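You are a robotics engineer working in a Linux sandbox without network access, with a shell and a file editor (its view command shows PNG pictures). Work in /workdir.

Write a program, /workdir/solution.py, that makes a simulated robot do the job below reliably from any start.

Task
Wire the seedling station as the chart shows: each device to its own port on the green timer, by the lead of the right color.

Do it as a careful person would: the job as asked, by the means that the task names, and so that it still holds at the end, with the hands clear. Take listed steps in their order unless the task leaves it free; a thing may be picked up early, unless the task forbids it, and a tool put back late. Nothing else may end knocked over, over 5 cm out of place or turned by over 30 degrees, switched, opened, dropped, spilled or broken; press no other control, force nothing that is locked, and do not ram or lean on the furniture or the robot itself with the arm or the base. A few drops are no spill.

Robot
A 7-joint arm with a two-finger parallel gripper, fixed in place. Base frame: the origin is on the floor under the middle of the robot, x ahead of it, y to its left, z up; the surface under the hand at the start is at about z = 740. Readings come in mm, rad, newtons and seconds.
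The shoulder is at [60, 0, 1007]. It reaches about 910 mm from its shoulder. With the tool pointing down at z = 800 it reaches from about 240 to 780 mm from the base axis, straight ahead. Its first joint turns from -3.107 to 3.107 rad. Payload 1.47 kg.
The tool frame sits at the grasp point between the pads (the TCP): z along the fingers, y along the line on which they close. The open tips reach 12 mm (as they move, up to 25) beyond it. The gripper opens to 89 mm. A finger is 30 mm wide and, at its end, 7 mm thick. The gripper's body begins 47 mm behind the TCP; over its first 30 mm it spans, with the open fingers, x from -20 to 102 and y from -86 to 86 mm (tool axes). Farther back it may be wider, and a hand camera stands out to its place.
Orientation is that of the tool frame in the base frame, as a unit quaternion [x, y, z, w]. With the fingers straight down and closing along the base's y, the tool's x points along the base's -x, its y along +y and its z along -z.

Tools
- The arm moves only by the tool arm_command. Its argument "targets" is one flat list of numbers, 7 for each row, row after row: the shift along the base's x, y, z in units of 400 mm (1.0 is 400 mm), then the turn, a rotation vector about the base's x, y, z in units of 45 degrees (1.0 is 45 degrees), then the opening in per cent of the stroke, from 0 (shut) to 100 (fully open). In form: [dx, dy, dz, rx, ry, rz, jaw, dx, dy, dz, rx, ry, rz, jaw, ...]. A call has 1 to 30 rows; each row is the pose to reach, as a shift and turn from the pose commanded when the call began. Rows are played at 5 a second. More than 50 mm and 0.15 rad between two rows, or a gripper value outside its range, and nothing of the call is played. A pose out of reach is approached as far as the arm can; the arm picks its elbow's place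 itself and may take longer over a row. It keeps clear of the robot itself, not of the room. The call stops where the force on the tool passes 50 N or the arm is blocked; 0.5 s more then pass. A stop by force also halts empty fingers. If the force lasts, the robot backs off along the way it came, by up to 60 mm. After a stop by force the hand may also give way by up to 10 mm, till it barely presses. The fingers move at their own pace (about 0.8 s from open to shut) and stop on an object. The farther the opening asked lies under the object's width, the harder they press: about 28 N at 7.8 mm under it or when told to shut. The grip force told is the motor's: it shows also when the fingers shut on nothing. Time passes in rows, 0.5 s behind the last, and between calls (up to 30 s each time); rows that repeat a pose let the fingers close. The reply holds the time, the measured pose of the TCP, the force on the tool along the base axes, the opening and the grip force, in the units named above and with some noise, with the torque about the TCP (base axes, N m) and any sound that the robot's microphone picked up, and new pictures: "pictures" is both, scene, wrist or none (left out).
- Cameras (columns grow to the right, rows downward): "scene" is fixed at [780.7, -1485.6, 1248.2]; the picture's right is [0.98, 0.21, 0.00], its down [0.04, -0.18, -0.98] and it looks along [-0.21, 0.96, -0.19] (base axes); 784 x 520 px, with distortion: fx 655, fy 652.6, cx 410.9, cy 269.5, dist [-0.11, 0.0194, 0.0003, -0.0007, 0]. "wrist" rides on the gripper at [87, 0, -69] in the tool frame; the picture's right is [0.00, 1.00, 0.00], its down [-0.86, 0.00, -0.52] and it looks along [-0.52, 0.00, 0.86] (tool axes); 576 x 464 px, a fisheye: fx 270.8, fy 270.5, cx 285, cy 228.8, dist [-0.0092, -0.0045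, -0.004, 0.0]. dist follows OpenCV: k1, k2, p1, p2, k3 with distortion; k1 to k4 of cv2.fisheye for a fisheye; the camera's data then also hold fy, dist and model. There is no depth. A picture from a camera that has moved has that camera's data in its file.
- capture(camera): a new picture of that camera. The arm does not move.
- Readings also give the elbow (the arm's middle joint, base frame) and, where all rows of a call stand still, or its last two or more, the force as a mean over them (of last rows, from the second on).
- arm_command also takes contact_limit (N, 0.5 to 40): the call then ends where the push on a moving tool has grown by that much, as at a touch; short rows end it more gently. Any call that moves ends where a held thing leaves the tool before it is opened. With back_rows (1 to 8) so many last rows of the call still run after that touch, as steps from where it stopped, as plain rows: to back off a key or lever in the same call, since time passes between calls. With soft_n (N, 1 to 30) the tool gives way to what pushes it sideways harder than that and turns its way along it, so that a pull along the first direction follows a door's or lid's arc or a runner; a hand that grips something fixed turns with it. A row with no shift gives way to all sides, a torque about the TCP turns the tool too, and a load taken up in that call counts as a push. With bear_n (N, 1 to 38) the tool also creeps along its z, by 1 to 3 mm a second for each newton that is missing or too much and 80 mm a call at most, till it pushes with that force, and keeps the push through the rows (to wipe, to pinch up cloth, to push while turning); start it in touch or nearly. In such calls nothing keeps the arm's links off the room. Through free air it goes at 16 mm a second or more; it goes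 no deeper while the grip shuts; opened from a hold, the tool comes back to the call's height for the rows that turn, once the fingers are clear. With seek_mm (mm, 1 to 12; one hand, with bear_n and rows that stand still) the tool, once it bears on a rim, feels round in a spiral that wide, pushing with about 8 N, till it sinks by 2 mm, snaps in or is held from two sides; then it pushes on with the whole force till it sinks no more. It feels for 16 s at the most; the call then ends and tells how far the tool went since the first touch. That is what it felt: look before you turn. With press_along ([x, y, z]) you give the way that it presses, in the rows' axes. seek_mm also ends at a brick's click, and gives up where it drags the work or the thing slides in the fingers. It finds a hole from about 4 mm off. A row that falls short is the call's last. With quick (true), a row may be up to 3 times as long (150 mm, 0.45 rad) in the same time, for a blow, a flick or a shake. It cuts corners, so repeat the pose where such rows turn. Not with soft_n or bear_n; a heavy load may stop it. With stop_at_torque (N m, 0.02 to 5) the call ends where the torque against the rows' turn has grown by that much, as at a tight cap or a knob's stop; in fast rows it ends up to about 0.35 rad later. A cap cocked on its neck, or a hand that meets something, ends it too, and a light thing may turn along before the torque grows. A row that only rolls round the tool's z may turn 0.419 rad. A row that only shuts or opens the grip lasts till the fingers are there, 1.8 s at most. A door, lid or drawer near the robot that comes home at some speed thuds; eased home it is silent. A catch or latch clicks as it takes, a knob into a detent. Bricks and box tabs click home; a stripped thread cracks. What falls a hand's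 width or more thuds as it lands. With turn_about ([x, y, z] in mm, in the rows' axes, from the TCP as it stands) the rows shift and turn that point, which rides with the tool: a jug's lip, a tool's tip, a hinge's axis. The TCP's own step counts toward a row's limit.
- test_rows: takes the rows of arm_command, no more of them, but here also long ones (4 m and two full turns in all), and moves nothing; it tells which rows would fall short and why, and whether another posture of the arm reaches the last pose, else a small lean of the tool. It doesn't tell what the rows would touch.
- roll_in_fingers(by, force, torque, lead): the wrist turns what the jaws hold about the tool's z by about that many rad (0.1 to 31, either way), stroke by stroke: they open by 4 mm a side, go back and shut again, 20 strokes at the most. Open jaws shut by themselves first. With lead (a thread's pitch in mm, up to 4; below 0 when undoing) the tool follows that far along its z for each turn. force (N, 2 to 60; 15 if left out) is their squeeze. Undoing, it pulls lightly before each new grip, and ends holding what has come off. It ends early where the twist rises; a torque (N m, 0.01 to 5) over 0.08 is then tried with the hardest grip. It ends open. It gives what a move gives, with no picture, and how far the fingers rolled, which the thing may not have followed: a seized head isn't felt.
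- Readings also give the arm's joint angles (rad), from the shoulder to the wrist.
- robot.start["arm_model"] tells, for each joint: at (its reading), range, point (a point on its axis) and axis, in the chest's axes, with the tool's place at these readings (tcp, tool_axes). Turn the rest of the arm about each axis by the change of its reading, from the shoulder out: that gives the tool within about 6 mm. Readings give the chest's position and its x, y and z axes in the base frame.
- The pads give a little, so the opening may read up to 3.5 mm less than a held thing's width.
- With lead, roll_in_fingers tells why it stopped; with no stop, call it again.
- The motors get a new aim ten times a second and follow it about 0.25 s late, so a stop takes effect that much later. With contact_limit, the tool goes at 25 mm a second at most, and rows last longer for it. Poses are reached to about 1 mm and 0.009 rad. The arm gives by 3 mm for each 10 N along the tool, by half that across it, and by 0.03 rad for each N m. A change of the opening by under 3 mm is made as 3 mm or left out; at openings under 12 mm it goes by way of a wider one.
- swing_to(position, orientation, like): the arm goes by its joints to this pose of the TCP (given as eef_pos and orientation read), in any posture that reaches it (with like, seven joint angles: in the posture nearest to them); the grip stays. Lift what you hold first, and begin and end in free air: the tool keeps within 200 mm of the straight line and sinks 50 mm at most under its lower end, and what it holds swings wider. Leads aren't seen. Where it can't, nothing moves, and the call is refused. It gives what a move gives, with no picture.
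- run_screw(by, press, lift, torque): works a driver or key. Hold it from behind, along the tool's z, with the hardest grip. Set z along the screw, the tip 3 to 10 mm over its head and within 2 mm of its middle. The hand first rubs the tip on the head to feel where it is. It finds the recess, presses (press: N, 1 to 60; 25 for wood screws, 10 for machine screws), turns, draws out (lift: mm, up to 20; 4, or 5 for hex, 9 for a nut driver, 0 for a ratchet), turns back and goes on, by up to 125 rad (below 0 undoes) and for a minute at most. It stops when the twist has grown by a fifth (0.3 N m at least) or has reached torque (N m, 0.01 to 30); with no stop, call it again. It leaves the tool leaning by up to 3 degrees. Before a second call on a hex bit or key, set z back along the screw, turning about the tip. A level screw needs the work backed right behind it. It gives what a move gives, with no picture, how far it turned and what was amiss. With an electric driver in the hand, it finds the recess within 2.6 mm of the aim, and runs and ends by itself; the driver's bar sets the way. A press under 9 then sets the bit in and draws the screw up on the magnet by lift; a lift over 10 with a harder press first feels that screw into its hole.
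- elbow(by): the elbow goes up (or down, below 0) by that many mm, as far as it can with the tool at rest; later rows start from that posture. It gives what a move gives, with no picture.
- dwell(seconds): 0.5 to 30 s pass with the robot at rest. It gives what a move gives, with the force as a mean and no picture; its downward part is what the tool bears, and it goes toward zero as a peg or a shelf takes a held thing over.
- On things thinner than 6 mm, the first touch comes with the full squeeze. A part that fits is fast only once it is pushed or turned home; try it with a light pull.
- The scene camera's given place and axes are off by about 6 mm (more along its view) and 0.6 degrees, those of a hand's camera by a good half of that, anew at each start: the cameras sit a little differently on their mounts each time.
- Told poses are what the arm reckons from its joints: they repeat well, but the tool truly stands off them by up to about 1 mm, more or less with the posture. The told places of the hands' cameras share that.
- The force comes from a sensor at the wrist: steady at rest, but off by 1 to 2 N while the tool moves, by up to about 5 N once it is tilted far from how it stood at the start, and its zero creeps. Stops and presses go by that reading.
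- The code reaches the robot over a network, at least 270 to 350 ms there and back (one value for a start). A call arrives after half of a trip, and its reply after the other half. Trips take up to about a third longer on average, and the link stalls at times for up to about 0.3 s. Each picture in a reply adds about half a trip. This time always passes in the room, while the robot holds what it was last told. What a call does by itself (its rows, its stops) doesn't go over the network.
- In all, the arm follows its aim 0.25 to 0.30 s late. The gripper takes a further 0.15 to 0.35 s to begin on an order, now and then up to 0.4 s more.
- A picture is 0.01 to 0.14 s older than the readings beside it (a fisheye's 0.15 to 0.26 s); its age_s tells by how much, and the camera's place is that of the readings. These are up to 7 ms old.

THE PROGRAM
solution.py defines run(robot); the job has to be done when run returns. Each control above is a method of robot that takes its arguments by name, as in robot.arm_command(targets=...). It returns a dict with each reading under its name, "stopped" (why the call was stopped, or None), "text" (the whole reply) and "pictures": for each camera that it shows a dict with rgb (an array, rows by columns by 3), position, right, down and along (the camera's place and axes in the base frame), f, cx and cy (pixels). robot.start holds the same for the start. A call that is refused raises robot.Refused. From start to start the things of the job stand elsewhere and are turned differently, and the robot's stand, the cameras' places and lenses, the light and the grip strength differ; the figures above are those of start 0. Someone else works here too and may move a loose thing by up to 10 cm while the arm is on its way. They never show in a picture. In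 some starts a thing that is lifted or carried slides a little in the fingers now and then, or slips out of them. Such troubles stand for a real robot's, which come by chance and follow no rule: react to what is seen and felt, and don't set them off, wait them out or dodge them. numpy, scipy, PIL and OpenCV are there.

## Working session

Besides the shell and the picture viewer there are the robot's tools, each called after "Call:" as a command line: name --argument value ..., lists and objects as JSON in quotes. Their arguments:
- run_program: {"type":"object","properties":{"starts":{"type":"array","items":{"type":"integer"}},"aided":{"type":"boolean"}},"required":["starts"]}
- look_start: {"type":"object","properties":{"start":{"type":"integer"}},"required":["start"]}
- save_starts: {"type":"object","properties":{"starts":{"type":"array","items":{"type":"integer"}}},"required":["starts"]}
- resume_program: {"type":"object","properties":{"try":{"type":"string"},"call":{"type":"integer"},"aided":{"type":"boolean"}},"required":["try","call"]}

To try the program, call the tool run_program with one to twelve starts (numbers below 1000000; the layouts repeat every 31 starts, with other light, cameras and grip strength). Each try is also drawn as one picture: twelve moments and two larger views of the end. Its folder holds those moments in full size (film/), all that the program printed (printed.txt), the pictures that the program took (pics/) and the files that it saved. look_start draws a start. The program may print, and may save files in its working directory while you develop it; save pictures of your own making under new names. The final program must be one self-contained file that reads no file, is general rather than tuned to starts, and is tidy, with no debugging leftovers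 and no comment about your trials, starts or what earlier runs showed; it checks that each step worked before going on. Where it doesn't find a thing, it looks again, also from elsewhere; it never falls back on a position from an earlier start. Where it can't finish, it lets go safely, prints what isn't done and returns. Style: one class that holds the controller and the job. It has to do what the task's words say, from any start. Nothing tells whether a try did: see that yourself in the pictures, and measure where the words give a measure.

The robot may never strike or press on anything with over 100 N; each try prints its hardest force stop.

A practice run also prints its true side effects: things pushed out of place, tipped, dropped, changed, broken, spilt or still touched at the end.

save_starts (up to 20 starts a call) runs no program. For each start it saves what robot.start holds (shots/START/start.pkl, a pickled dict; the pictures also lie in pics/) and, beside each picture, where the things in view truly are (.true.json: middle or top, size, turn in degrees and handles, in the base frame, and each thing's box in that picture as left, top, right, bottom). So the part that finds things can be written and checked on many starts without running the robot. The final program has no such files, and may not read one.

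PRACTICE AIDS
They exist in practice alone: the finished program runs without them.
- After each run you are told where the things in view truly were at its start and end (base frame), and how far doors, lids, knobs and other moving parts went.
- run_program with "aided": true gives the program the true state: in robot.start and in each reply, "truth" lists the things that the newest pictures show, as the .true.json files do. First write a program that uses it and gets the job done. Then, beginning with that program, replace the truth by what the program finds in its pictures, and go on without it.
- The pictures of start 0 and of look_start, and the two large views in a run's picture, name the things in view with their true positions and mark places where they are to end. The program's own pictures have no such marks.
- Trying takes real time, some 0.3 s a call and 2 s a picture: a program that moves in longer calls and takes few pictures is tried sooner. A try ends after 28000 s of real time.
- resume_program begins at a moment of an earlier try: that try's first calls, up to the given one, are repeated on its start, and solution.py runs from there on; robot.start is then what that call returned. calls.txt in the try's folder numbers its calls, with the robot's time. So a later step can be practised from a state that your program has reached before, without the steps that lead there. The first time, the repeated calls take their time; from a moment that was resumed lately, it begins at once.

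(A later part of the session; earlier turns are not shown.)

Call:
run_program --starts '[719,726,736,738,739,742,750,757,767,769,770,773]' --aided false

```text
start 719: the program ran to its end; ended at 775 s after 306 calls; force stops 0; side effects: none; picture: runs/044_start719/film.png
truly, at the start (base frame, mm): red lead middle [570.0, 164.0, 742.0]; red plug middle [649.0, 300.0, 748.0], turned -51.0 degrees; red plug middle [679.0, 263.0, 748.0], turned -51.0 degrees; yellow lead middle [68.0, 628.0, 742.0]; yellow plug middle [163.0, 694.0, 748.0], turned -71.0 degrees; yellow plug middle [179.0, 649.0, 748.0], turned -71.0 degrees; blue lead middle [643.0, -20.0, 743.0]; blue plug middle [656.0, 94.0, 748.0], turned -19.0 degrees; blue plug middle [701.0, 78.0, 748.0], turned -19.0 degrees; white lead middle [-103.0, 641.0, 742.0]; white plug middle [34.0, 711.0, 748.0], turned -72.0 degrees; white plug middle [49.0, 665.0, 748.0], turned -72.0 degrees
truly, at the end (base frame, mm): red lead middle [184.0, 338.0, 753.0]; red plug middle [368.0, 301.0, 779.0], turned -46.0 degrees; red plug middle [146.0, 524.0, 779.0], turned -44.0 degrees; yellow lead middle [212.0, 350.0, 767.0]; yellow plug middle [203.0, 467.0, 780.0], turned -44.0 degrees; yellow plug middle [295.0, 374.0, 780.0], turned -45.0 degrees; blue lead middle [310.0, 224.0, 758.0]; blue plug middle [424.0, 245.0, 779.0], turned -46.0 degrees; blue plug middle [332.0, 337.0, 779.0], turned -44.0 degrees; white lead middle [288.0, 234.0, 760.0]; white plug middle [481.0, 189.0, 780.0], turned -45.0 degrees; white plug middle [258.0, 411.0, 780.0], turned -45.0 degrees

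start 726: the program ran to its end; ended at 858 s after 338 calls; force stops 0; side effects: none; picture: runs/044_start726/film.png
truly, at the start (base frame, mm): red lead middle [556.0, 61.0, 743.0]; red plug middle [629.0, 197.0, 748.0], turned -38.0 degrees; red plug middle [667.0, 167.0, 748.0], turned -38.0 degrees; yellow lead middle [58.0, 542.0, 743.0]; yellow plug middle [129.0, 632.0, 748.0], turned -50.0 degrees; yellow plug middle [159.0, 595.0, 748.0], turned -50.0 degrees; blue lead middle [657.0, -17.0, 743.0]; blue plug middle [704.0, 88.0, 748.0], turned -36.0 degrees; blue plug middle [743.0, 60.0, 748.0], turned -36.0 degrees; white lead middle [-62.0, 669.0, 742.0]; white plug middle [68.0, 751.0, 748.0], turned -67.0 degrees; white plug middle [87.0, 707.0, 748.0], turned -67.0 degrees
truly, at the end (base frame, mm): red lead middle [226.0, 307.0, 754.0]; red plug middle [404.0, 266.0, 780.0], turned -45.0 degrees; red plug middle [181.0, 488.0, 780.0], turned -44.0 degrees; yellow lead middle [249.0, 316.0, 769.0]; yellow plug middle [238.0, 430.0, 780.0], turned -42.0 degrees; yellow plug middle [331.0, 339.0, 780.0], turned -45.0 degrees; blue lead middle [345.0, 189.0, 759.0]; blue plug middle [459.0, 209.0, 780.0], turned -46.0 degrees; blue plug middle [368.0, 302.0, 780.0], turned -45.0 degrees; white lead middle [326.0, 191.0, 763.0]; white plug middle [517.0, 153.0, 780.0], turned -45.0 degrees; white plug middle [294.0, 376.0, 780.0], turned -45.0 degrees

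start 736: the program ran to its end; ended at 1049 s after 412 calls; force stops 0; side effects: none; picture: runs/044_start736/film.png
truly, at the start (base frame, mm): red lead middle [550.0, 162.0, 743.0]; red plug middle [580.0, 309.0, 748.0], turned -44.0 degrees; red plug middle [615.0, 276.0, 748.0], turned -44.0 degrees; yellow lead middle [85.0, 623.0, 743.0]; yellow plug middle [169.0, 701.0, 748.0], turned -59.0 degrees; yellow plug middle [193.0, 660.0, 748.0], turned -59.0 degrees; blue lead middle [630.0, 92.0, 743.0]; blue plug middle [734.0, 139.0, 748.0], turned -78.0 degrees; blue plug middle [744.0, 92.0, 748.0], turned -78.0 degrees; white lead middle [15.0, 670.0, 742.0]; white plug middle [119.0, 784.0, 748.0], turned -51.0 degrees; white plug middle [149.0, 746.0, 748.0], turned -51.0 degrees
truly, at the end (base frame, mm): red lead middle [201.0, 337.0, 760.0]; red plug middle [369.0, 301.0, 780.0], turned -45.0 degrees; red plug middle [146.0, 524.0, 780.0], turned -44.0 degrees; yellow lead middle [182.0, 354.0, 758.0]; yellow plug middle [295.0, 375.0, 780.0], turned -45.0 degrees; yellow plug middle [202.0, 466.0, 780.0], turned -44.0 degrees; blue lead middle [312.0, 225.0, 759.0]; blue plug middle [424.0, 245.0, 780.0], turned -46.0 degrees; blue plug middle [332.0, 338.0, 780.0], turned -45.0 degrees; white lead middle [295.0, 228.0, 760.0]; white plug middle [481.0, 189.0, 780.0], turned -45.0 degrees; white plug middle [258.0, 410.0, 780.0], turned -44.0 degrees

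start 738: the program ran to its end; ended at 860 s after 334 calls; force stops 0; side effects: none; picture: runs/044_start738/film.png
truly, at the start (base frame, mm): red lead middle [583.0, 104.0, 743.0]; red plug middle [628.0, 250.0, 748.0], turned -50.0 degrees; red plug middle [659.0, 213.0, 748.0], turned -50.0 degrees; yellow lead middle [40.0, 445.0, 742.0]; yellow plug middle [95.0, 545.0, 748.0], turned -41.0 degrees; yellow plug middle [132.0, 514.0, 748.0], turned -41.0 degrees; blue lead middle [591.0, -84.0, 742.0]; blue plug middle [638.0, 21.0, 748.0], turned -37.0 degrees; blue plug middle [676.0, -8.0, 748.0], turned -37.0 degrees; white lead middle [43.0, 729.0, 742.0]; white plug middle [183.0, 792.0, 748.0], turned -75.0 degrees; white plug middle [196.0, 746.0, 748.0], turned -75.0 degrees; wiring chart middle [613.0, 470.0, 873.0], turned -44.0 degrees
truly, at the end (base frame, mm): red lead middle [241.0, 310.0, 765.0]; red plug middle [181.0, 488.0, 780.0], turned -45.0 degrees; red plug middle [404.0, 266.0, 780.0], turned -46.0 degrees; yellow lead middle [217.0, 319.0, 760.0]; yellow plug middle [330.0, 339.0, 780.0], turned -46.0 degrees; yellow plug middle [238.0, 432.0, 780.0], turned -45.0 degrees; blue lead middle [347.0, 190.0, 760.0]; blue plug middle [460.0, 210.0, 780.0], turned -45.0 degrees; blue plug middle [367.0, 303.0, 780.0], turned -45.0 degrees; white lead middle [330.0, 192.0, 760.0]; white plug middle [515.0, 152.0, 780.0], turned -45.0 degrees; white plug middle [294.0, 376.0, 780.0], turned -45.0 degrees; wiring chart middle [613.0, 470.0, 873.0], turned -44.0 degrees

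start 739: the program ran to its end; ended at 1040 s after 418 calls; force stops 0; side effects: none; picture: runs/044_start739/film.png
truly, at the start (base frame, mm): red lead middle [618.0, 117.0, 742.0]; red plug middle [674.0, 248.0, 748.0], turned -15.0 degrees; red plug middle [721.0, 236.0, 748.0], turned -15.0 degrees; yellow lead middle [149.0, 609.0, 744.0]; yellow plug middle [184.0, 707.0, 748.0], turned -14.0 degrees; yellow plug middle [230.0, 695.0, 748.0], turned -14.0 degrees; blue lead middle [641.0, 16.0, 743.0]; blue plug middle [685.0, 122.0, 748.0], turned -35.0 degrees; blue plug middle [724.0, 94.0, 748.0], turned -35.0 degrees; white lead middle [-134.0, 617.0, 742.0]; white plug middle [-23.0, 724.0, 748.0], turned -55.0 degrees; white plug middle [4.0, 684.0, 748.0], turned -55.0 degrees
truly, at the end (base frame, mm): red lead middle [189.0, 345.0, 765.0]; red plug middle [146.0, 523.0, 780.0], turned 136.0 degrees; red plug middle [369.0, 301.0, 780.0], turned -46.0 degrees; yellow lead middle [226.0, 400.0, 755.0]; yellow plug middle [203.0, 467.0, 780.0], turned -45.0 degrees; yellow plug middle [295.0, 374.0, 780.0], turned -45.0 degrees; blue lead middle [312.0, 224.0, 759.0]; blue plug middle [425.0, 245.0, 780.0], turned -45.0 degrees; blue plug middle [331.0, 337.0, 780.0], turned -45.0 degrees; white lead middle [296.0, 226.0, 758.0]; white plug middle [481.0, 188.0, 779.0], turned -45.0 degrees; white plug middle [259.0, 411.0, 780.0], turned -45.0 degrees

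start 742: the program ran to its end; ended at 905 s after 340 calls; force stops 0; side effects: none; picture: runs/044_start742/film.png
truly, at the start (base frame, mm): red lead middle [596.0, 196.0, 742.0]; red plug middle [658.0, 340.0, 748.0], turned -41.0 degrees; red plug middle [694.0, 308.0, 748.0], turned -41.0 degrees; yellow lead middle [114.0, 653.0, 743.0]; yellow plug middle [190.0, 739.0, 748.0], turned -54.0 degrees; yellow plug middle [218.0, 700.0, 748.0], turned -54.0 degrees; blue lead middle [688.0, 93.0, 743.0]; blue plug middle [738.0, 196.0, 748.0], turned -38.0 degrees; blue plug middle [776.0, 166.0, 748.0], turned -38.0 degrees; white lead middle [-82.0, 549.0, 741.0]; white plug middle [-19.0, 689.0, 748.0], turned -33.0 degrees; white plug middle [21.0, 662.0, 748.0], turned -33.0 degrees
truly, at the end (base frame, mm): red lead middle [187.0, 340.0, 757.0]; red plug middle [369.0, 301.0, 780.0], turned -45.0 degrees; red plug middle [146.0, 524.0, 780.0], turned -45.0 degrees; yellow lead middle [181.0, 358.0, 755.0]; yellow plug middle [294.0, 374.0, 779.0], turned -47.0 degrees; yellow plug middle [203.0, 467.0, 780.0], turned -45.0 degrees; blue lead middle [311.0, 224.0, 759.0]; blue plug middle [424.0, 245.0, 780.0], turned -45.0 degrees; blue plug middle [331.0, 337.0, 779.0], turned -44.0 degrees; white lead middle [304.0, 231.0, 761.0]; white plug middle [481.0, 189.0, 779.0], turned -46.0 degrees; white plug middle [258.0, 411.0, 781.0], turned -45.0 degrees

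start 750: the program ran to its end; ended at 805 s after 313 calls; force stops 0; side effects: none; picture: runs/044_start750/film.png
truly, at the start (base frame, mm): red lead middle [570.0, 164.0, 742.0]; red plug middle [649.0, 300.0, 748.0], turned -51.0 degrees; red plug middle [679.0, 263.0, 748.0], turned -51.0 degrees; yellow lead middle [68.0, 628.0, 742.0]; yellow plug middle [163.0, 694.0, 748.0], turned -71.0 degrees; yellow plug middle [179.0, 649.0, 748.0], turned -71.0 degrees; blue lead middle [643.0, -20.0, 743.0]; blue plug middle [656.0, 94.0, 748.0], turned -19.0 degrees; blue plug middle [701.0, 78.0, 748.0], turned -19.0 degrees; white lead middle [-103.0, 641.0, 742.0]; white plug middle [34.0, 711.0, 748.0], turned -72.0 degrees; white plug middle [49.0, 665.0, 748.0], turned -72.0 degrees
truly, at the end (base frame, mm): red lead middle [186.0, 338.0, 755.0]; red plug middle [369.0, 301.0, 780.0], turned -45.0 degrees; red plug middle [146.0, 524.0, 780.0], turned -44.0 degrees; yellow lead middle [214.0, 350.0, 767.0]; yellow plug middle [203.0, 467.0, 780.0], turned -45.0 degrees; yellow plug middle [295.0, 374.0, 780.0], turned -44.0 degrees; blue lead middle [311.0, 224.0, 759.0]; blue plug middle [424.0, 245.0, 780.0], turned -46.0 degrees; blue plug middle [331.0, 337.0, 780.0], turned -45.0 degrees; white lead middle [288.0, 233.0, 760.0]; white plug middle [481.0, 189.0, 780.0], turned -45.0 degrees; white plug middle [258.0, 411.0, 780.0], turned -45.0 degrees

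start 757: the program ran to its end; ended at 922 s after 351 calls; force stops 0; side effects: none; picture: runs/044_start757/film.png
truly, at the start (base frame, mm): red lead middle [556.0, 61.0, 743.0]; red plug middle [629.0, 197.0, 748.0], turned -38.0 degrees; red plug middle [667.0, 167.0, 748.0], turned -38.0 degrees; yellow lead middle [58.0, 542.0, 743.0]; yellow plug middle [128.0, 632.0, 748.0], turned -50.0 degrees; yellow plug middle [159.0, 595.0, 748.0], turned -50.0 degrees; blue lead middle [657.0, -16.0, 743.0]; blue plug middle [704.0, 88.0, 748.0], turned -36.0 degrees; blue plug middle [743.0, 60.0, 748.0], turned -36.0 degrees; white lead middle [-62.0, 669.0, 742.0]; white plug middle [67.0, 751.0, 748.0], turned -67.0 degrees; white plug middle [86.0, 707.0, 748.0], turned -67.0 degrees
truly, at the end (base frame, mm): red lead middle [222.0, 303.0, 754.0]; red plug middle [403.0, 265.0, 779.0], turned -46.0 degrees; red plug middle [181.0, 488.0, 779.0], turned -43.0 degrees; yellow lead middle [254.0, 321.0, 765.0]; yellow plug middle [238.0, 431.0, 779.0], turned -43.0 degrees; yellow plug middle [331.0, 339.0, 780.0], turned -45.0 degrees; blue lead middle [347.0, 189.0, 758.0]; blue plug middle [460.0, 210.0, 780.0], turned -46.0 degrees; blue plug middle [367.0, 301.0, 779.0], turned -44.0 degrees; white lead middle [332.0, 205.0, 762.0]; white plug middle [517.0, 154.0, 780.0], turned -45.0 degrees; white plug middle [293.0, 376.0, 780.0], turned -46.0 degrees

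start 767: the program ran to its end; ended at 931 s after 334 calls; force stops 0; side effects: none; picture: runs/044_start767/film.png
truly, at the start (base frame, mm): red lead middle [550.0, 162.0, 743.0]; red plug middle [581.0, 309.0, 748.0], turned -44.0 degrees; red plug middle [615.0, 275.0, 748.0], turned -44.0 degrees; yellow lead middle [86.0, 623.0, 743.0]; yellow plug middle [169.0, 701.0, 748.0], turned -59.0 degrees; yellow plug middle [194.0, 660.0, 748.0], turned -59.0 degrees; blue lead middle [630.0, 92.0, 743.0]; blue plug middle [735.0, 139.0, 748.0], turned -78.0 degrees; blue plug middle [744.0, 92.0, 748.0], turned -78.0 degrees; white lead middle [16.0, 670.0, 742.0]; white plug middle [119.0, 783.0, 748.0], turned -51.0 degrees
truly, at the end (base frame, mm): red lead middle [186.0, 351.0, 764.0]; red plug middle [146.0, 524.0, 780.0], turned 136.0 degrees; red plug middle [368.0, 301.0, 779.0], turned -47.0 degrees; yellow lead middle [181.0, 355.0, 759.0]; yellow plug middle [295.0, 375.0, 780.0], turned -45.0 degrees; yellow plug middle [203.0, 467.0, 780.0], turned -45.0 degrees; blue lead middle [310.0, 226.0, 761.0]; blue plug middle [424.0, 245.0, 780.0], turned -46.0 degrees; blue plug middle [332.0, 337.0, 780.0], turned -45.0 degrees; white lead middle [295.0, 228.0, 761.0]; white plug middle [481.0, 189.0, 780.0], turned -45.0 degrees; white plug middle [259.0, 411.0, 780.0], turned -45.0 degrees

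start 769: the program ran to its end; ended at 861 s after 318 calls; force stops 0; side effects: none; picture: runs/044_start769/film.png
truly, at the start (base frame, mm): red lead middle [583.0, 104.0, 743.0]; red plug middle [628.0, 250.0, 748.0], turned -50.0 degrees; red plug middle [659.0, 213.0, 748.0], turned -50.0 degrees; yellow lead middle [40.0, 445.0, 742.0]; yellow plug middle [95.0, 545.0, 748.0], turned -41.0 degrees; yellow plug middle [132.0, 514.0, 748.0], turned -41.0 degrees; blue lead middle [591.0, -84.0, 742.0]; blue plug middle [638.0, 21.0, 748.0], turned -37.0 degrees; blue plug middle [676.0, -8.0, 748.0], turned -37.0 degrees; white lead middle [43.0, 729.0, 742.0]; white plug middle [183.0, 792.0, 748.0], turned -75.0 degrees; white plug middle [196.0, 746.0, 748.0], turned -75.0 degrees
truly, at the end (base frame, mm): red lead middle [244.0, 312.0, 764.0]; red plug middle [181.0, 488.0, 780.0], turned -45.0 degrees; red plug middle [403.0, 266.0, 779.0], turned -47.0 degrees; yellow lead middle [218.0, 319.0, 760.0]; yellow plug middle [331.0, 339.0, 780.0], turned -45.0 degrees; yellow plug middle [238.0, 432.0, 780.0], turned -45.0 degrees; blue lead middle [346.0, 190.0, 759.0]; blue plug middle [459.0, 209.0, 780.0], turned -46.0 degrees; blue plug middle [367.0, 302.0, 779.0], turned -45.0 degrees; white lead middle [330.0, 193.0, 760.0]; white plug middle [517.0, 154.0, 780.0], turned -45.0 degrees; white plug middle [294.0, 376.0, 780.0], turned -45.0 degrees; wiring chart middle [613.0, 470.0, 873.0], turned -44.0 degrees

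start 770: the program ran to its end; ended at 936 s after 351 calls; force stops 0; side effects: none; picture: runs/044_start770/film.png
truly, at the start (base frame, mm): red lead middle [618.0, 117.0, 742.0]; red plug middle [674.0, 249.0, 748.0], turned -15.0 degrees; red plug middle [721.0, 236.0, 748.0], turned -15.0 degrees; yellow lead middle [149.0, 609.0, 744.0]; yellow plug middle [184.0, 707.0, 748.0], turned -14.0 degrees; yellow plug middle [230.0, 695.0, 748.0], turned -14.0 degrees; blue lead middle [641.0, 17.0, 743.0]; blue plug middle [685.0, 122.0, 748.0], turned -35.0 degrees; blue plug middle [724.0, 95.0, 748.0], turned -35.0 degrees; white lead middle [-134.0, 617.0, 742.0]; white plug middle [-23.0, 724.0, 748.0], turned -55.0 degrees; white plug middle [4.0, 684.0, 748.0], turned -55.0 degrees
truly, at the end (base frame, mm): red lead middle [188.0, 340.0, 755.0]; red plug middle [368.0, 301.0, 780.0], turned -45.0 degrees; red plug middle [146.0, 523.0, 780.0], turned -45.0 degrees; yellow lead middle [226.0, 400.0, 755.0]; yellow plug middle [203.0, 467.0, 780.0], turned -45.0 degrees; yellow plug middle [295.0, 375.0, 780.0], turned -45.0 degrees; blue lead middle [311.0, 224.0, 759.0]; blue plug middle [424.0, 245.0, 780.0], turned -46.0 degrees; blue plug middle [332.0, 338.0, 780.0], turned -44.0 degrees; white lead middle [297.0, 228.0, 760.0]; white plug middle [481.0, 188.0, 780.0], turned -45.0 degrees; white plug middle [258.0, 411.0, 780.0], turned -45.0 degrees

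start 773: the program ran to its end; ended at 874 s after 344 calls; force stops 0; side effects: none; picture: runs/044_start773/film.png
truly, at the start (base frame, mm): red lead middle [596.0, 196.0, 742.0]; red plug middle [694.0, 308.0, 748.0], turned -41.0 degrees; yellow lead middle [114.0, 653.0, 743.0]; yellow plug middle [190.0, 739.0, 748.0], turned -54.0 degrees; yellow plug middle [218.0, 700.0, 748.0], turned -54.0 degrees; blue lead middle [688.0, 93.0, 743.0]; blue plug middle [738.0, 196.0, 748.0], turned -38.0 degrees; blue plug middle [776.0, 166.0, 748.0], turned -38.0 degrees; white lead middle [-82.0, 549.0, 741.0]; white plug middle [-19.0, 689.0, 748.0], turned -33.0 degrees; white plug middle [21.0, 662.0, 748.0], turned -33.0 degrees
truly, at the end (base frame, mm): red lead middle [184.0, 338.0, 757.0]; red plug middle [368.0, 301.0, 779.0], turned -46.0 degrees; red plug middle [146.0, 524.0, 780.0], turned -45.0 degrees; yellow lead middle [183.0, 359.0, 757.0]; yellow plug middle [295.0, 375.0, 780.0], turned -45.0 degrees; yellow plug middle [203.0, 467.0, 780.0], turned -45.0 degrees; blue lead middle [311.0, 225.0, 759.0]; blue plug middle [425.0, 245.0, 780.0], turned -45.0 degrees; blue plug middle [332.0, 337.0, 780.0], turned -44.0 degrees; white lead middle [305.0, 232.0, 762.0]; white plug middle [481.0, 189.0, 780.0], turned -46.0 degrees; white plug middle [258.0, 411.0, 780.0], turned -45.0 degrees
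```

```bash
cd /workdir; cmp solution.py solution_v13.py && echo same; for d in runs/044*; do echo "== $d"; cat $d/printed.txt; done; cat last2.py; python last2.py runs/044*
```

```text
same
== runs/044_start719
== runs/044_start726
== runs/044_start736
== runs/044_start738
== runs/044_start739
== runs/044_start742
== runs/044_start750
== runs/044_start757
== runs/044_start767
== runs/044_start769
== runs/044_start770
== runs/044_start773
import glob, sys, cv2, numpy as np
rows=[]
for d in sys.argv[1:]:
    fs=sorted(glob.glob(d+'/pics/*wrist*.png'),key=lambda f:int(f.split('/')[-1].split('_')[0]))[-2:]
    im=np.hstack([cv2.imread(f)[:200] for f in fs]); im=cv2.resize(im,None,fx=.66,fy=.66,interpolation=cv2.INTER_AREA)
    cv2.putText(im,d[-3:],(3,125),0,.6,(0,255,255),2); rows.append(im)
h,w=min(r.shape[0] for r in rows),min(r.shape[1] for r in rows); rows=[r[:h,:w] for r in rows]
cv2.imwrite('v/a.jpg',np.vstack([np.hstack(rows[i:i+2]) for i in range(0,len(rows),2)]))
```

```bash
cd /workdir; sed -n 420,900p solution.py
```

```text
        wood = above(r - b, 0.35, 0.08) * above(r - g, 0.05, 0.04) * above(light, 45, 8)
        green = above(g - r, 0.18, 0.05) * above(g - b, 0.1, 0.05)
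        blue = above(b - r, 0.45, 0.1) * above(b - g, 0.1, 0.05)
        white = above(0.4, abs(r - b), 0.06) * above(0.18, abs(r - g), 0.04) * above(light, 85, 10)
        dark = above(65, light, 8) * above(light, 10, 2) * (1 - green) * (1 - blue)
        across = np.linspace(-100, 100, 9)
        parts = [(green, 3.0, self.grid([6, 40, 74], across, [114])),
                 (green, 1.0, self.grid([0], across, [8, 40])),
                 (blue, 1.5, self.grid([6, 40, 74], [-183, -157, -131], [75])),
                 (white, 1.5, self.grid([6, 35, 74], [183, 157, 131], [75])),
                 (dark, 1.0, self.grid([6, 30, 54], [210, 236, 262], [75])),
                 (dark, 0.5, self.grid([5, 25], [-210, -236, -262], [75])),
                 (wood, 2.0, self.grid([-12, -80], np.linspace(-260, 260, 12), [0]))]

        def scores(guesses):
            x, y, yaw = guesses.T[:, :, None]
            cos, sin = np.cos(np.radians(yaw)), np.sin(np.radians(yaw))
            total = 0.0
            for mask, weight, points in parts:
                u, v, h = points.reshape(-1, 3).T
                placed = np.stack([x + cos * u - sin * v, y + sin * u + cos * v, 0 * x + h], -1)
                total = total + weight * self.sample(view, mask, placed).mean(1)
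            return total

        rays = self.rays(view, 6.0 * np.argwhere(green[::6, ::6] > 0.6)[:, ::-1])
        rays = rays[rays[:, 2] < -0.1]
        seeds = (view.eye + rays * (114 - view.eye[2]) / rays[:, 2:])[:, :2]
        seeds = 25 * np.unique(np.round(seeds[np.hypot(*seeds.T) < 900] / 25), axis=0)
        if not len(seeds):
            return 0.0, np.zeros(3)
        guesses = np.array([[*(seed - 40 * self.heading(yaw)), yaw] for seed in seeds
                            for yaw in self.direction(seed) + np.arange(-50, 51, 6)])
        steps = self.grid(*[np.arange(-2, 3)] * 3).reshape(-1, 3) * [1, 1, 0.23]
        results = []
        for guess in guesses[np.argsort(-scores(guesses))[:5]]:
            for size in (12, 6, 3, 1.5):
                near = scores(guess + size * steps)
                guess = guess + size * steps[near.argmax()]
            results.append((near.max(), guess))
        return max(results, key=lambda result: result[0])

    def find_sockets(self, view, names, span):
        """The pixels of those sockets that show as rings within span mm of their places."""
        pitch, size = 0.4, 15
        y, x = np.mgrid[-size:size + 1, -size:size + 1] * pitch
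        radius = np.hypot(x, y)
        disc = radius < 6
        shapes = [disc, x, y] + [np.exp(-0.5 * ((radius - r) / 0.6) ** 2) for r in np.arange(0, 6.1, 0.75)]
        basis = np.linalg.qr(np.array([(shape * disc).ravel() for shape in shapes]).T)[0]
        kernels = basis.T.reshape(-1, *disc.shape).astype(np.float32)
        grey = view.rgb.astype(np.float32).mean(2)
        ticks = np.arange(-span - 6, span + 6.1, pitch)
        found = {}
        for name in names:
            points = self.grid([0], self.SOCKETS[name] + ticks, self.SOCKET_HEIGHT + ticks)[0]
            patch = self.sample(view, grey, points)
            patch -= patch.mean()
            energy = [cv2.filter2D(patch, -1, kernel) ** 2 for kernel in kernels]
            total = cv2.filter2D(patch * patch, -1, disc.astype(np.float32)) - sum(energy[:3])
            roundness = (sum(energy[3:]) / (total + 2.0 * disc.sum()))[size:-size, size:-size]
            peak = np.array(np.unravel_index(roundness.argmax(), roundness.shape))
            if roundness.max() > 0.7 and peak.min() > 0 and peak.max() < len(roundness) - 1:
                near = roundness[peak[0] - 1:peak[0] + 2, peak[1] - 1:peak[1] + 2]
                shift = [(a - c) / (2 * (a - 2 * b + c)) for a, b, c in (near[:, 1], near[1])]
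                point = points[tuple(peak + size)] + np.r_[0, shift] * pitch
                found[name] = self.project(view, point)
        return found

    def socket_place(self, name):
        return np.array([0.0, self.SOCKETS[name], self.SOCKET_HEIGHT])

    def fit_station(self, sightings):
        """Fits the station's place and the camera's mount to (shot, sockets) pairs.

        Returns how many sockets then lie where they were seen.
        """
        guess = self.station.copy()

        def misses(x):
            return np.vstack([
                self.project(self.view(shot, x[:3], x[3:]), np.array([*map(self.socket_place, found)]))
                - np.array([*found.values()]) for shot, found in sightings if found])

        def residuals(x):
            return np.r_[misses(x).ravel() / 0.5, (x[:3] - guess) / [30, 30, 5], x[3:6] / 0.005, x[6:] / [3, 3, 6]]

        x = np.r_[self.station, self.mount]
        for loss in ("soft_l1", "cauchy"):
            x = least_squares(residuals, x, loss=loss, f_scale=2.0, x_scale="jac").x
        self.station, self.mount = x[:3], x[3:]
        return int((np.linalg.norm(misses(x), axis=1) < 1.5).sum())

    def lock_on(self, shot):
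        """Tries places round the station's guessed one, and keeps that which fits the most sockets in a picture."""
        guess, best = self.station, (3, self.station, np.zeros(6))
        for change in product((0, -16, 16), (0, -16, 16), (0, -6, 6)):
            self.station, self.mount = guess + change, np.zeros(6)
            for span in (12, 5):
                found = self.find_sockets(self.view(shot), self.SOCKETS, span)
                matched = self.fit_station([(shot, found)]) if len(found) > 2 else 0
            if matched > best[0]:
                best = (matched, self.station, self.mount)
        matched, self.station, self.mount = best
        return matched > 3

    def measure_station(self, side):
        """Fits the station's place to its sockets, seen from four places; tells whether they agree."""
        sightings = []
        for v, h, yaw in ((30, 95, -15), (170, 80, -5), (-40, 85, -35), (-170, 80, 20)):
            shot = self.look(self.pulled_in([-90, side * v, h, side * yaw, 10, 0])).shot
            if not (sightings or self.lock_on(shot)):
                return False
            sightings.append((shot, self.find_sockets(self.view(shot), self.SOCKETS, 6)))
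            matched = self.fit_station(sightings)
        return matched >= 12

    def find_station(self):
        """Finds the station by its colours, then measures it by its sockets, from another place if that fails."""
        score, guess = self.guess_station(self.robot.start["pictures"]["wrist"])
        for bearing in (20, -25, 60, -60):
            if score > 6.0:
                break
            pose = np.r_[self.SHOULDER[:2] + 330 * self.heading(bearing), 340, bearing + 15, 0, 0]
            self.move(self.wound(pose))
            score, guess = max((score, guess), self.guess_station(self.look().shot), key=lambda fit: fit[0])
        if score < 5.0:
            return False
        self.station = guess
        near = 1 if self.aim()[3] - self.bearing(self.aim()) > 180 else -1
        for u, h, side in ((-100, 170, near), (-60, 230, -near), (-30, 280, near), (-120, 200, -near)):
            overview = self.look(self.pulled_in([u, side * 60, h, -side * 10, 5, 0]))
            score, guess = self.guess_station(overview.shot)
            if score > 6.0:
                self.station = guess
            if self.measure_station(side):
                return True
        return False

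    # ------------------------------------------------------------------ seeing the leads

    @staticmethod
    def behind(eye, points, boxes):
        """Which points are hidden from the eye by one of the boxes."""
        way = (points - eye)[..., None, :] + 1e-9
        low, high = (boxes[:, 0::2] - eye) / way, (boxes[:, 1::2] - eye) / way
        enter, leave = np.minimum(low, high).max(-1), np.maximum(low, high).min(-1)
        return ((enter < leave) & (leave > 0) & (enter < 1)).any(-1)

    def in_sight(self, view, points):
        """Which points show well in the picture that was just taken."""
        pose = self.measured()
        turn = self.tool_turn(pose).as_matrix()
        eye, local = ((p - pose[:3]) @ turn + [0, 0, self.GRIP_DEPTH] for p in (view.eye, points))
        fingers = self.hand_solids(self.reply["opening"])[1]
        pixels, way = self.project(view, points), points - view.eye
        distance = np.linalg.norm(way, axis=-1)
        return ((pixels > 2).all(-1) & (pixels < np.array(view.rgb.shape[1::-1]) - 3).all(-1)
                & (way @ view.axes[2] > 0.48 * distance) & (distance < np.minimum(480, -2.2 * way[..., 2]))
                & ~self.behind(eye, local, fingers)
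                & ~self.behind(view.eye, points, self.solids()))

    def colour_masks(self, view, points, seen):
        """Where each lead's colour stands out from the wood, on a grid of points a mm apart."""
        rgb = cv2.GaussianBlur(self.sample(view, view.rgb, points).astype(np.float32), (0, 0), 0.7)
        r, g, b = np.log(rgb + 8).transpose(2, 0, 1)
        tones = np.dstack([r - g, g - b, g - 4.0])
        tones[~seen] = np.median(tones[seen], axis=0) if seen.any() else 0
        wood = cv2.medianBlur(np.clip(128.5 + 80 * tones[::3, ::3], 0, 255).astype(np.uint8), 25)
        wood = (cv2.resize(wood.astype(np.float32), seen.shape[::-1]) - 128) / 80
        redder, yellower, lighter = (tones - wood).transpose(2, 0, 1)
        bluer, above = -redder - yellower, self.above
        chart = (points[..., 0] > self.CHART_ZONE[0, 0]) & (points[..., 1] < self.CHART_ZONE[0, 3])
        masks = {"red": above(redder, 0.33, 0.05),
                 "blue": above(bluer, 0.6, 0.08) * above(-lighter - redder, 0.25, 0.05) * above(b - r, -0.2, 0.05),
                 "yellow": above(yellower, 0.26, 0.035) * above(lighter, -0.45, 0.05),
                 "white": (above(bluer, 0.24, 0.035) * above(lighter - yellower, 0.25, 0.06)
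                           * above(lighter + redder, -0.2, 0.05) * ~chart)}
        return {colour: mask * seen for colour, mask in masks.items()}

    def map_table(self, view):
        """The table from above, a pixel to the mm: what is seen, and where each lead's colour is."""
        u0, u1, v0, v1 = self.BENCH
        points = self.grid(np.arange(u0, u1), np.arange(v0, v1), [self.CORD_RADIUS])[:, :, 0]
        seen = cv2.resize(self.in_sight(view, points[1::3, 1::3]).astype(np.uint8),
                          points.shape[1::-1], interpolation=cv2.INTER_NEAREST) > 0
        colours = self.colour_masks(view, points, seen)
        disc = cv2.getStructuringElement(cv2.MORPH_ELLIPSE, (13, 13))
        thick = [cv2.morphologyEx(mask, cv2.MORPH_OPEN, disc) for mask in colours.values()]
        return SimpleNamespace(eye=view.eye, seen=seen, points=points[..., :2], colours=colours,
                               taken=np.max([*colours.values()], axis=0), thick=np.max(thick, axis=0))

    def plug_gap(self, view, name, colour):
        """How far the plug in a socket stands out, seen from above its back end; inf if none of its colour is in."""
        us, vs = np.arange(-7.0, -100, -1), np.arange(-60.0, 61)
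        points = self.grid(us, self.SOCKETS[name] + vs, [self.SOCKET_HEIGHT])[:, :, 0]
        mask = self.colour_masks(view, points, np.ones(points.shape[:2], bool))[colour][:, abs(vs) < 15]
        body = np.median(mask[(us < -16) & (us > -28)], axis=0)
        columns = np.flatnonzero(body > max(0.1, np.sort(body)[-9] / 2))
        if len(columns) < 10:
            return np.inf
        sides = [mask[us <= -28][:, side].mean(1) / body[side].mean() for side in (columns[1:3], columns[-3:-1])]
        return np.minimum.accumulate(np.minimum(np.min(sides, axis=0) / 0.8, 1)).sum() - 4

    def outline(self, eye, plug, points):
        """How far points of the table's map lie outside a plug (u, v, yaw) as the eye sees it."""
        along = self.heading(plug[2])
        axes = np.array([along, [-along[1], along[0]]])
        local, local_eye = (points - plug[:2]) @ axes.T, axes @ (eye[:2] - plug[:2])
        distance = np.inf
        for back, front, half, heights in self.PLUG_SHAPE:
            for height in heights:
                share = (height - self.CORD_RADIUS) / (eye[2] - self.CORD_RADIUS)
                x, y = np.moveaxis(local + share * (local_eye - local), -1, 0)
                distance = np.minimum(distance, np.maximum(np.maximum(back - x, x - front), abs(y) - half))
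        return distance

    def on_map(self, layer, points):
        """A layer of the table's map at some points."""
        cells = np.moveaxis(points - self.BENCH[::2], -1, 0)
        return ndimage.map_coordinates(layer, cells, order=1, output=float)

    def tail(self, table, colour, plug):
        """How surely a cord leaves the back of a plug: 0 for none, 0.5 where that is hidden."""
        along = self.heading(plug[2])
        back, side = np.meshgrid(np.arange(20.0, 46, 2), np.linspace(-1, 1, 9))
        points = plug[:2] - back[..., None] * along + (side * (back - 12) / 5)[..., None] * [-along[1], along[0]]
        points = points + (points - table.eye[:2]) * 4 / table.eye[2]
        hidden = 1 - self.on_map(table.seen, points)
        return (self.on_map(table.colours[colour], points) + 0.5 * hidden).max(0).mean()

    def fit_plug(self, table, colour, cell):
        """Fits a plug's outline to the colour round a cell of the map."""
        window = tuple(slice(max(0, i - 42), i + 43, 2) for i in cell)
        mask, seen, points = table.colours[colour][window], table.seen[window], table.points[window]
        middle = table.points[tuple(cell)]
        middle = middle + (table.eye[:2] - middle) * 6 / table.eye[2]

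        def match(plug):
            distance = self.outline(table.eye, plug, points) - np.clip(plug[3], -0.5, 2.5)
            inside, near = self.above(-distance, 0, 0.4), self.above(-distance, -6, 0.5)
            common = (inside * mask).sum()
            return common / ((inside * (0.5 + 0.5 * seen)).sum() + (near * mask).sum() - common)

        def merit(plug):
            return match(plug) + 0.3 * self.tail(table, colour, plug)

        starts = [np.r_[middle + shift * self.heading(yaw), yaw, 1.0]
                  for yaw in range(0, 360, 15) for shift in (-5, 0, 5)]
        starts.sort(key=merit, reverse=True)
        other_way = next(start for start in starts if abs(self.wrap(start[2] - starts[0][2])) > 120)
        steps = np.vstack([np.zeros(4), np.diag([2, 2, 7, 0.7])])
        fits = [minimize(lambda plug: -match(plug), start, method="Nelder-Mead",
                         options={"initial_simplex": start + steps, "xatol": 0.2, "fatol": 0.002}).x
                for start in (starts[0], other_way)]
        second, best = sorted(fits, key=merit)
        return SimpleNamespace(colour=colour, place=best[:3], match=match(best), sure=merit(best) - merit(second),
                               tail=self.tail(table, colour, best), fresh=True)

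    def find_plugs(self, table, colour):
        """The loose plugs of a colour, the best match first."""
        fill = cv2.GaussianBlur(table.colours[colour].astype(np.float32), (0, 0), 6)
        cells = np.argwhere((fill > 0.5) & (fill == ndimage.maximum_filter(fill, 17)))
        cells = sorted(cells, key=lambda cell: -fill[tuple(cell)])[:6]
        plugs = [self.fit_plug(table, colour, cell) for cell in cells]
        return self.distinct(plug for plug in plugs if plug.match > 0.58 and plug.tail > 0.35)

    @staticmethod
    def distinct(plugs):
        kept = []
        for plug in sorted(plugs, key=lambda plug: -plug.match):
            if all(np.hypot(*(plug.place - other.place)[:2]) > 17 for other in kept):
                kept.append(plug)
        return kept

    def find_cord(self, table, colour):
        """Straight bits of a lead's cord, as (u, v, yaw)."""
        points = table.points[table.colours[colour] > 0.6]
        bits = []
        for seed in points[np.unique(points // 14, axis=0, return_index=True)[1]]:
            near = points[np.linalg.norm(points - seed, axis=1) < 16]
            if len(near) > 50:
                spread, axes = np.linalg.eigh(np.cov(near.T))
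                if spread[0] < 9 and spread[1] > 55:
                    bits.append(np.r_[near.mean(0), self.direction(axes[:, 1])])
        return np.reshape(bits, (-1, 3))

    def survey(self, pose, colour, jaw):
        """Maps the table from a pose, and brings what is known of the cords and of a lead's plugs up to date."""
        table = self.map_table(self.look(pose, jaw=jaw))
        for name, mask in table.colours.items():
            cells, counts = np.unique(table.points[mask > 0.6] // 7, axis=0, return_counts=True)
            old = self.cords[name]
            self.cords[name] = np.vstack([old[self.on_map(table.seen, old) < 0.5], 7 * cells[counts > 8] + 3.5])
        around = 18 * self.grid([-1, 0, 1], [-1, 0, 1], [0]).reshape(-1, 3)[:, :2]
        unseen = [SimpleNamespace(**{**vars(plug), "fresh": False}) for plug in self.plugs
                  if self.on_map(table.seen, plug.place[:2] + around).min() < 0.5]
        self.plugs = self.distinct(self.find_plugs(table, colour) + unseen)[:self.loose_ends(colour)]
        if self.plugs:
            self.last_seen[colour] = self.plugs[0].place[:2]
        return table

    def lead_length(self, colour):
        port, device = self.CHART[colour]
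        return abs(self.SOCKETS[port] - self.SOCKETS[device]) + 270

    def loose_ends(self, colour):
        return 2 - list(self.seated.values()).count(colour)

    def tails(self, colour):
        """Where a lead's cord leaves its seated plugs."""
        return [np.array([-42.0, self.SOCKETS[name]]) for name in self.seated if self.seated[name] == colour]

    def crossers(self, colour):
        """The other leads that lie across a lead, where both are wholly loose."""
        def reaches_into(guest, host):
            near = host[cdist(host, guest).min(1, initial=np.inf) < 80].astype(np.float32)
            return len(near) > 2 and 2 <= sum(cv2.pointPolygonTest(cv2.convexHull(near), point, True) > 3
                                              for point in guest.tolist())

        loose = {name: self.cords[name] for name in self.CHART if self.loose_ends(name) == 2}
        own = loose.pop(colour, np.zeros((0, 2)))
        return [name for name, cord in loose.items() if reaches_into(own, cord) and reaches_into(cord, own)]

    def along_cord(self, colour, starts, ends):
        """The lengths of cord from some points of a lead to others; gaps count threefold."""
        nodes = np.vstack([starts, ends, self.cords[colour]])
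        steps = cdist(nodes, nodes) + 1e-6
        lengths = dijkstra(np.where(steps < 16, steps, 3 * steps - 32), indices=range(len(starts)))
        return lengths[:, len(starts):len(starts) + len(ends)]

    def hidden_plug(self, colour):
        """A guess at a plug that doesn't show: just beyond the far end of its cord."""
        points = self.cords[colour]
        points = points[(cdist(points, points) < 25).sum(1) > 3]
        if len(points) < 10:
            return None
        starts = [plug.place[:2] for plug in self.plugs] + self.tails(colour)
        lengths = self.along_cord(colour, starts or [points[points[:, 0].argmin()]], points)
        end = points[lengths.min(0).argmax()]
        yaw = self.direction(end - points[np.linalg.norm(points - end, axis=1) < 45].mean(0))
        return SimpleNamespace(colour=colour, place=np.r_[end + 25 * self.heading(yaw), yaw], match=0.0, fresh=False)

    # ------------------------------------------------------------------ choosing a grip

    def tip_height(self, pose, jaw):
        """The grip point's height when, turned as in a pose, the finger tips touch the table."""
        slope = abs(self.tool_turn(pose).as_matrix()[2])
        return slope @ [15, jaw / 2 + 7, self.TIP_DEPTH - self.GRIP_DEPTH]

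    def grip_pose(self, point, turn, jaw, lift):
        """The pose of a grip with the tips that far off the table, and the hand's room on the way to it."""
        pose = np.r_[point, 0, turn]
        pose[2] = self.tip_height(pose, jaw) + lift
        way = (pose, self.backed(pose, self.HOVER / 2), self.backed(pose, self.HOVER))
        room = np.inf if all(map(self.in_reach, way[::2])) else 0.0
        for step in way:
            room = room and min(room, self.clearance(step, jaw))
        return pose, room

    def direct_pose(self, place, jaw=28.0, lift=1.2):
        """The best way to hold a plug (u, v, yaw) for plugging it in, as (cost, pose), or None."""
        point = place[:2] - self.SETBACK * self.heading(place[2])
        for tilt in (self.TILT, self.TILT + 5, self.TILT - 5):
            pose, room = self.grip_pose(point, (place[2], tilt, 0), jaw, lift)
            if room > 5:
                return abs(tilt - self.TILT) / 10 + 10 / room, pose
        return None

    def footprint(self, point, yaw, jaw):
        """Points of the table, a mm apart, over which the fingers land and shut."""
        along = self.heading(yaw)
        local = self.grid(np.arange(-16, 17), np.arange(-jaw / 2 - 7.5, jaw / 2 + 8), [0]).reshape(-1, 3)[:, :2]
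        return point + local @ [along, [-along[1], along[0]]]

    def clutter(self, table, plug, point, yaw, jaw):
        """What else lies under the fingers at a plug, in sq. mm: flat on the table, and as high as the plug."""
        points = self.footprint(point, yaw, jaw)
        distance = self.outline(table.eye, plug.place, points)
        taken, thick = (self.on_map(layer, points) > 0.6 for layer in (table.taken, table.thick))
        across = self.on_map(table.taken - table.colours[plug.colour], points) > 0.8
        return (taken & (distance > 3.5)).sum(), (thick & (distance > 3.5)).sum() + (across & (distance < -3)).sum()

    def new_grip(self, kind, plug, pose, jaw, cost, leash=0.0):
        """A grip, whose cost includes the way to it and its earlier failures."""
        change = self.backed(self.wound(pose), self.HOVER) - self.aim()
        way = np.hypot(*change[:2]) + 0.5 * abs(change[3:]).sum()
        cost += min(way / 20, 1.2 + way / 600)
        for failed, weight in self.failures:
            apart, askew = np.hypot(*(pose - failed.pose)[:2]), abs(self.wrap(2 * (pose - failed.pose)[3])) / 2
            if failed.kind == kind and (apart < 35 if kind == "cord" else apart < 12 and askew < 20):
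                cost += weight
        return SimpleNamespace(kind=kind, plug=plug, pose=pose, jaw=jaw, cost=cost, leash=leash, way=None)

    def direct_grips(self, table, plug):
        """Grips from which a plug can go straight into a socket. The tips stay above cords that lie by it."""
        point = plug.place[:2] - self.SETBACK * self.heading(plug.place[2])
        for jaw in (32.0, 26.0, 21.0) if plug.match > 0.62 else ():
            flat, high = self.clutter(table, plug, point, plug.place[2], jaw)
            found = high < 15 and self.direct_pose(plug.place, jaw, 1.2 if flat < 8 else 4.8)
            if found:
                cost = found[0] + (32 - jaw) / 12 + 0.8 * (flat >= 8) + 5 * (0.85 - plug.match)
                yield self.new_grip("direct", plug, found[1], jaw, cost)

    def plug_grips(self, table, plug, thorough):
        """Grips that serve only to move a plug: by one end, askew, or leaning away from the station."""
        leans = sorted((abs(tilt) / 30 + abs(roll) / 10, tilt, roll)
                       for tilt, roll in product(range(-24, 25, 6), repeat=2))
        holds = [(0, 0), (0, -25), (0, 25), (0, -50), (0, 50), (-18, 0), (18, 0)]
        for (shift, skew), back in product(holds, (0, 180)) if plug.match > 0.6 else ():
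            point = plug.place[:2] + shift * self.heading(plug.place[2])
            yaw, jaw = plug.place[2] + skew + back, 26.0 + abs(skew) / 2
            flat, high = self.clutter(table, plug, point, yaw, jaw)
            for cost, tilt, roll in leans if high < (60 if thorough else 15) else ():
                if abs(roll) + abs(skew) / 4 + 12 * (flat >= 8) > 25:
                    continue
                pose, room = self.grip_pose(point, (yaw, tilt, roll), jaw, 0.8 if flat < 8 else 4.5)
                if room > (3 if thorough else 6):
                    cost += 4 + abs(skew) / 25 + abs(shift) / 15 + high / 20 + (flat >= 8) + 12 / room
                    yield self.new_grip("plug", plug, pose, jaw, cost)
                    break

    def cord_holds(self, table, bit, thorough):
        """The least slanted ways to hold a bit of cord (u, v, yaw), as (pose, opening, cost)."""
        holds = []
        for skew, lean in product((0, -35, 35), (0, 10, 20)):
            jaw = 22.0 + abs(skew) / 2.5
            points = self.footprint(bit[:2], bit[2] + skew, jaw)
            beside = abs((points - bit[:2]) @ self.heading(bit[2] + 90)) > 7
            clutter = (self.on_map(table.taken, points[beside]) > 0.6).sum()
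            for back, tilt in product((0, 180), {lean, -lean}) if clutter < (150 if thorough else 12) else ():
                pose, room = self.grip_pose(bit[:2], (bit[2] + skew + back, tilt, 0), jaw, 0.0)
                if room > 6:
                    holds.append((pose, jaw, abs(skew) / 30 + lean / 10 + 12 / room + clutter / 30))
            if holds:
                break
        return holds

    def cord_grips(self, table, plugs, thorough):
        """Grips on a cord, by which its plugs can be drawn into the open."""
        colour = plugs[0].colour
        bits = self.find_cord(table, colour)
        leashes = self.along_cord(colour, [plug.place[:2] for plug in plugs], bits[:, :2])
        for bit, index, leash in zip(bits, leashes.argmin(0), leashes.min(0)):
            aloft = any(np.hypot(*(bit[:2] - tail)) < 70 for tail in self.tails(colour))
            if not aloft and 50 < leash < self.lead_length(colour) - 120:
                for pose, jaw, cost in self.cord_holds(table, bit, thorough):
                    yield self.new_grip("cord", plugs[index], pose, jaw, cost + 6 + abs(leash - 70) / 100, leash)

    def slack_grips(self, table, colour, edge):
        """Grips that draw a cord toward the station, if it leaves the table at some of these points of the edge."""
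        exits = edge[self.on_map(table.colours[colour], edge) > 0.6]
        for bit in self.find_cord(table, colour) if len(exits) > 2 else ():
            apart = np.linalg.norm(exits - bit[:2], axis=1).min()
            for pose, jaw, cost in self.cord_holds(table, bit, True) if apart < 70 else ():
                grip = self.new_grip("cord", None, pose, jaw, cost + apart / 20)
                lifted = self.shifted(self.wound(pose), dh=self.DRAG_HEIGHT - pose[2])
                goal = self.within_stops(np.r_[self.LANE + 25, lifted[1:]], 0)
                grip.way = [lifted, goal]
                if self.room_along([*grip.way, self.shifted(goal, dh=8 - goal[2])], 32.0) > 6:
                    yield grip

    def rakes(self, plug, others):
        """Ways to slide a plug out of a corner, with the shut fingers slanting down beyond it or onto its top."""
        for turn, roll in product(range(0, 360, 10), (30, -30, 45, -45)) if plug.match > 0.6 else ():
            askew = abs(self.wrap(2 * turn)) / 2
            if askew > 40:
                continue
            yaw = plug.place[2] + turn
            outward = self.heading(yaw - np.sign(roll) * 90)
            end = plug.place + np.r_[60 * outward, 0]
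            if end[0] < self.BENCH[0] + 60 or any(np.hypot(*(end - other.place)[:2]) < 40 for other in others):
                continue
            for beyond, lift in ((21 + askew / 5, 8), (14 + askew / 5, 13), (6, 16)):
                pose, room = self.grip_pose(plug.place[:2] - beyond * outward, (yaw, 0, roll), 0.0, lift)
                goal = self.shifted(pose, *70 * outward)
                if room > 3 and self.room_along([pose, goal], 0.0) > 3:
                    cost = 6 + lift / 4 + askew / 30 + 8 / room + 3 * (not self.direct_pose(end))
                    grip = self.new_grip("rake", plug, pose, 0.0, cost)
                    grip.way = [goal]
                    yield grip
                    break
```

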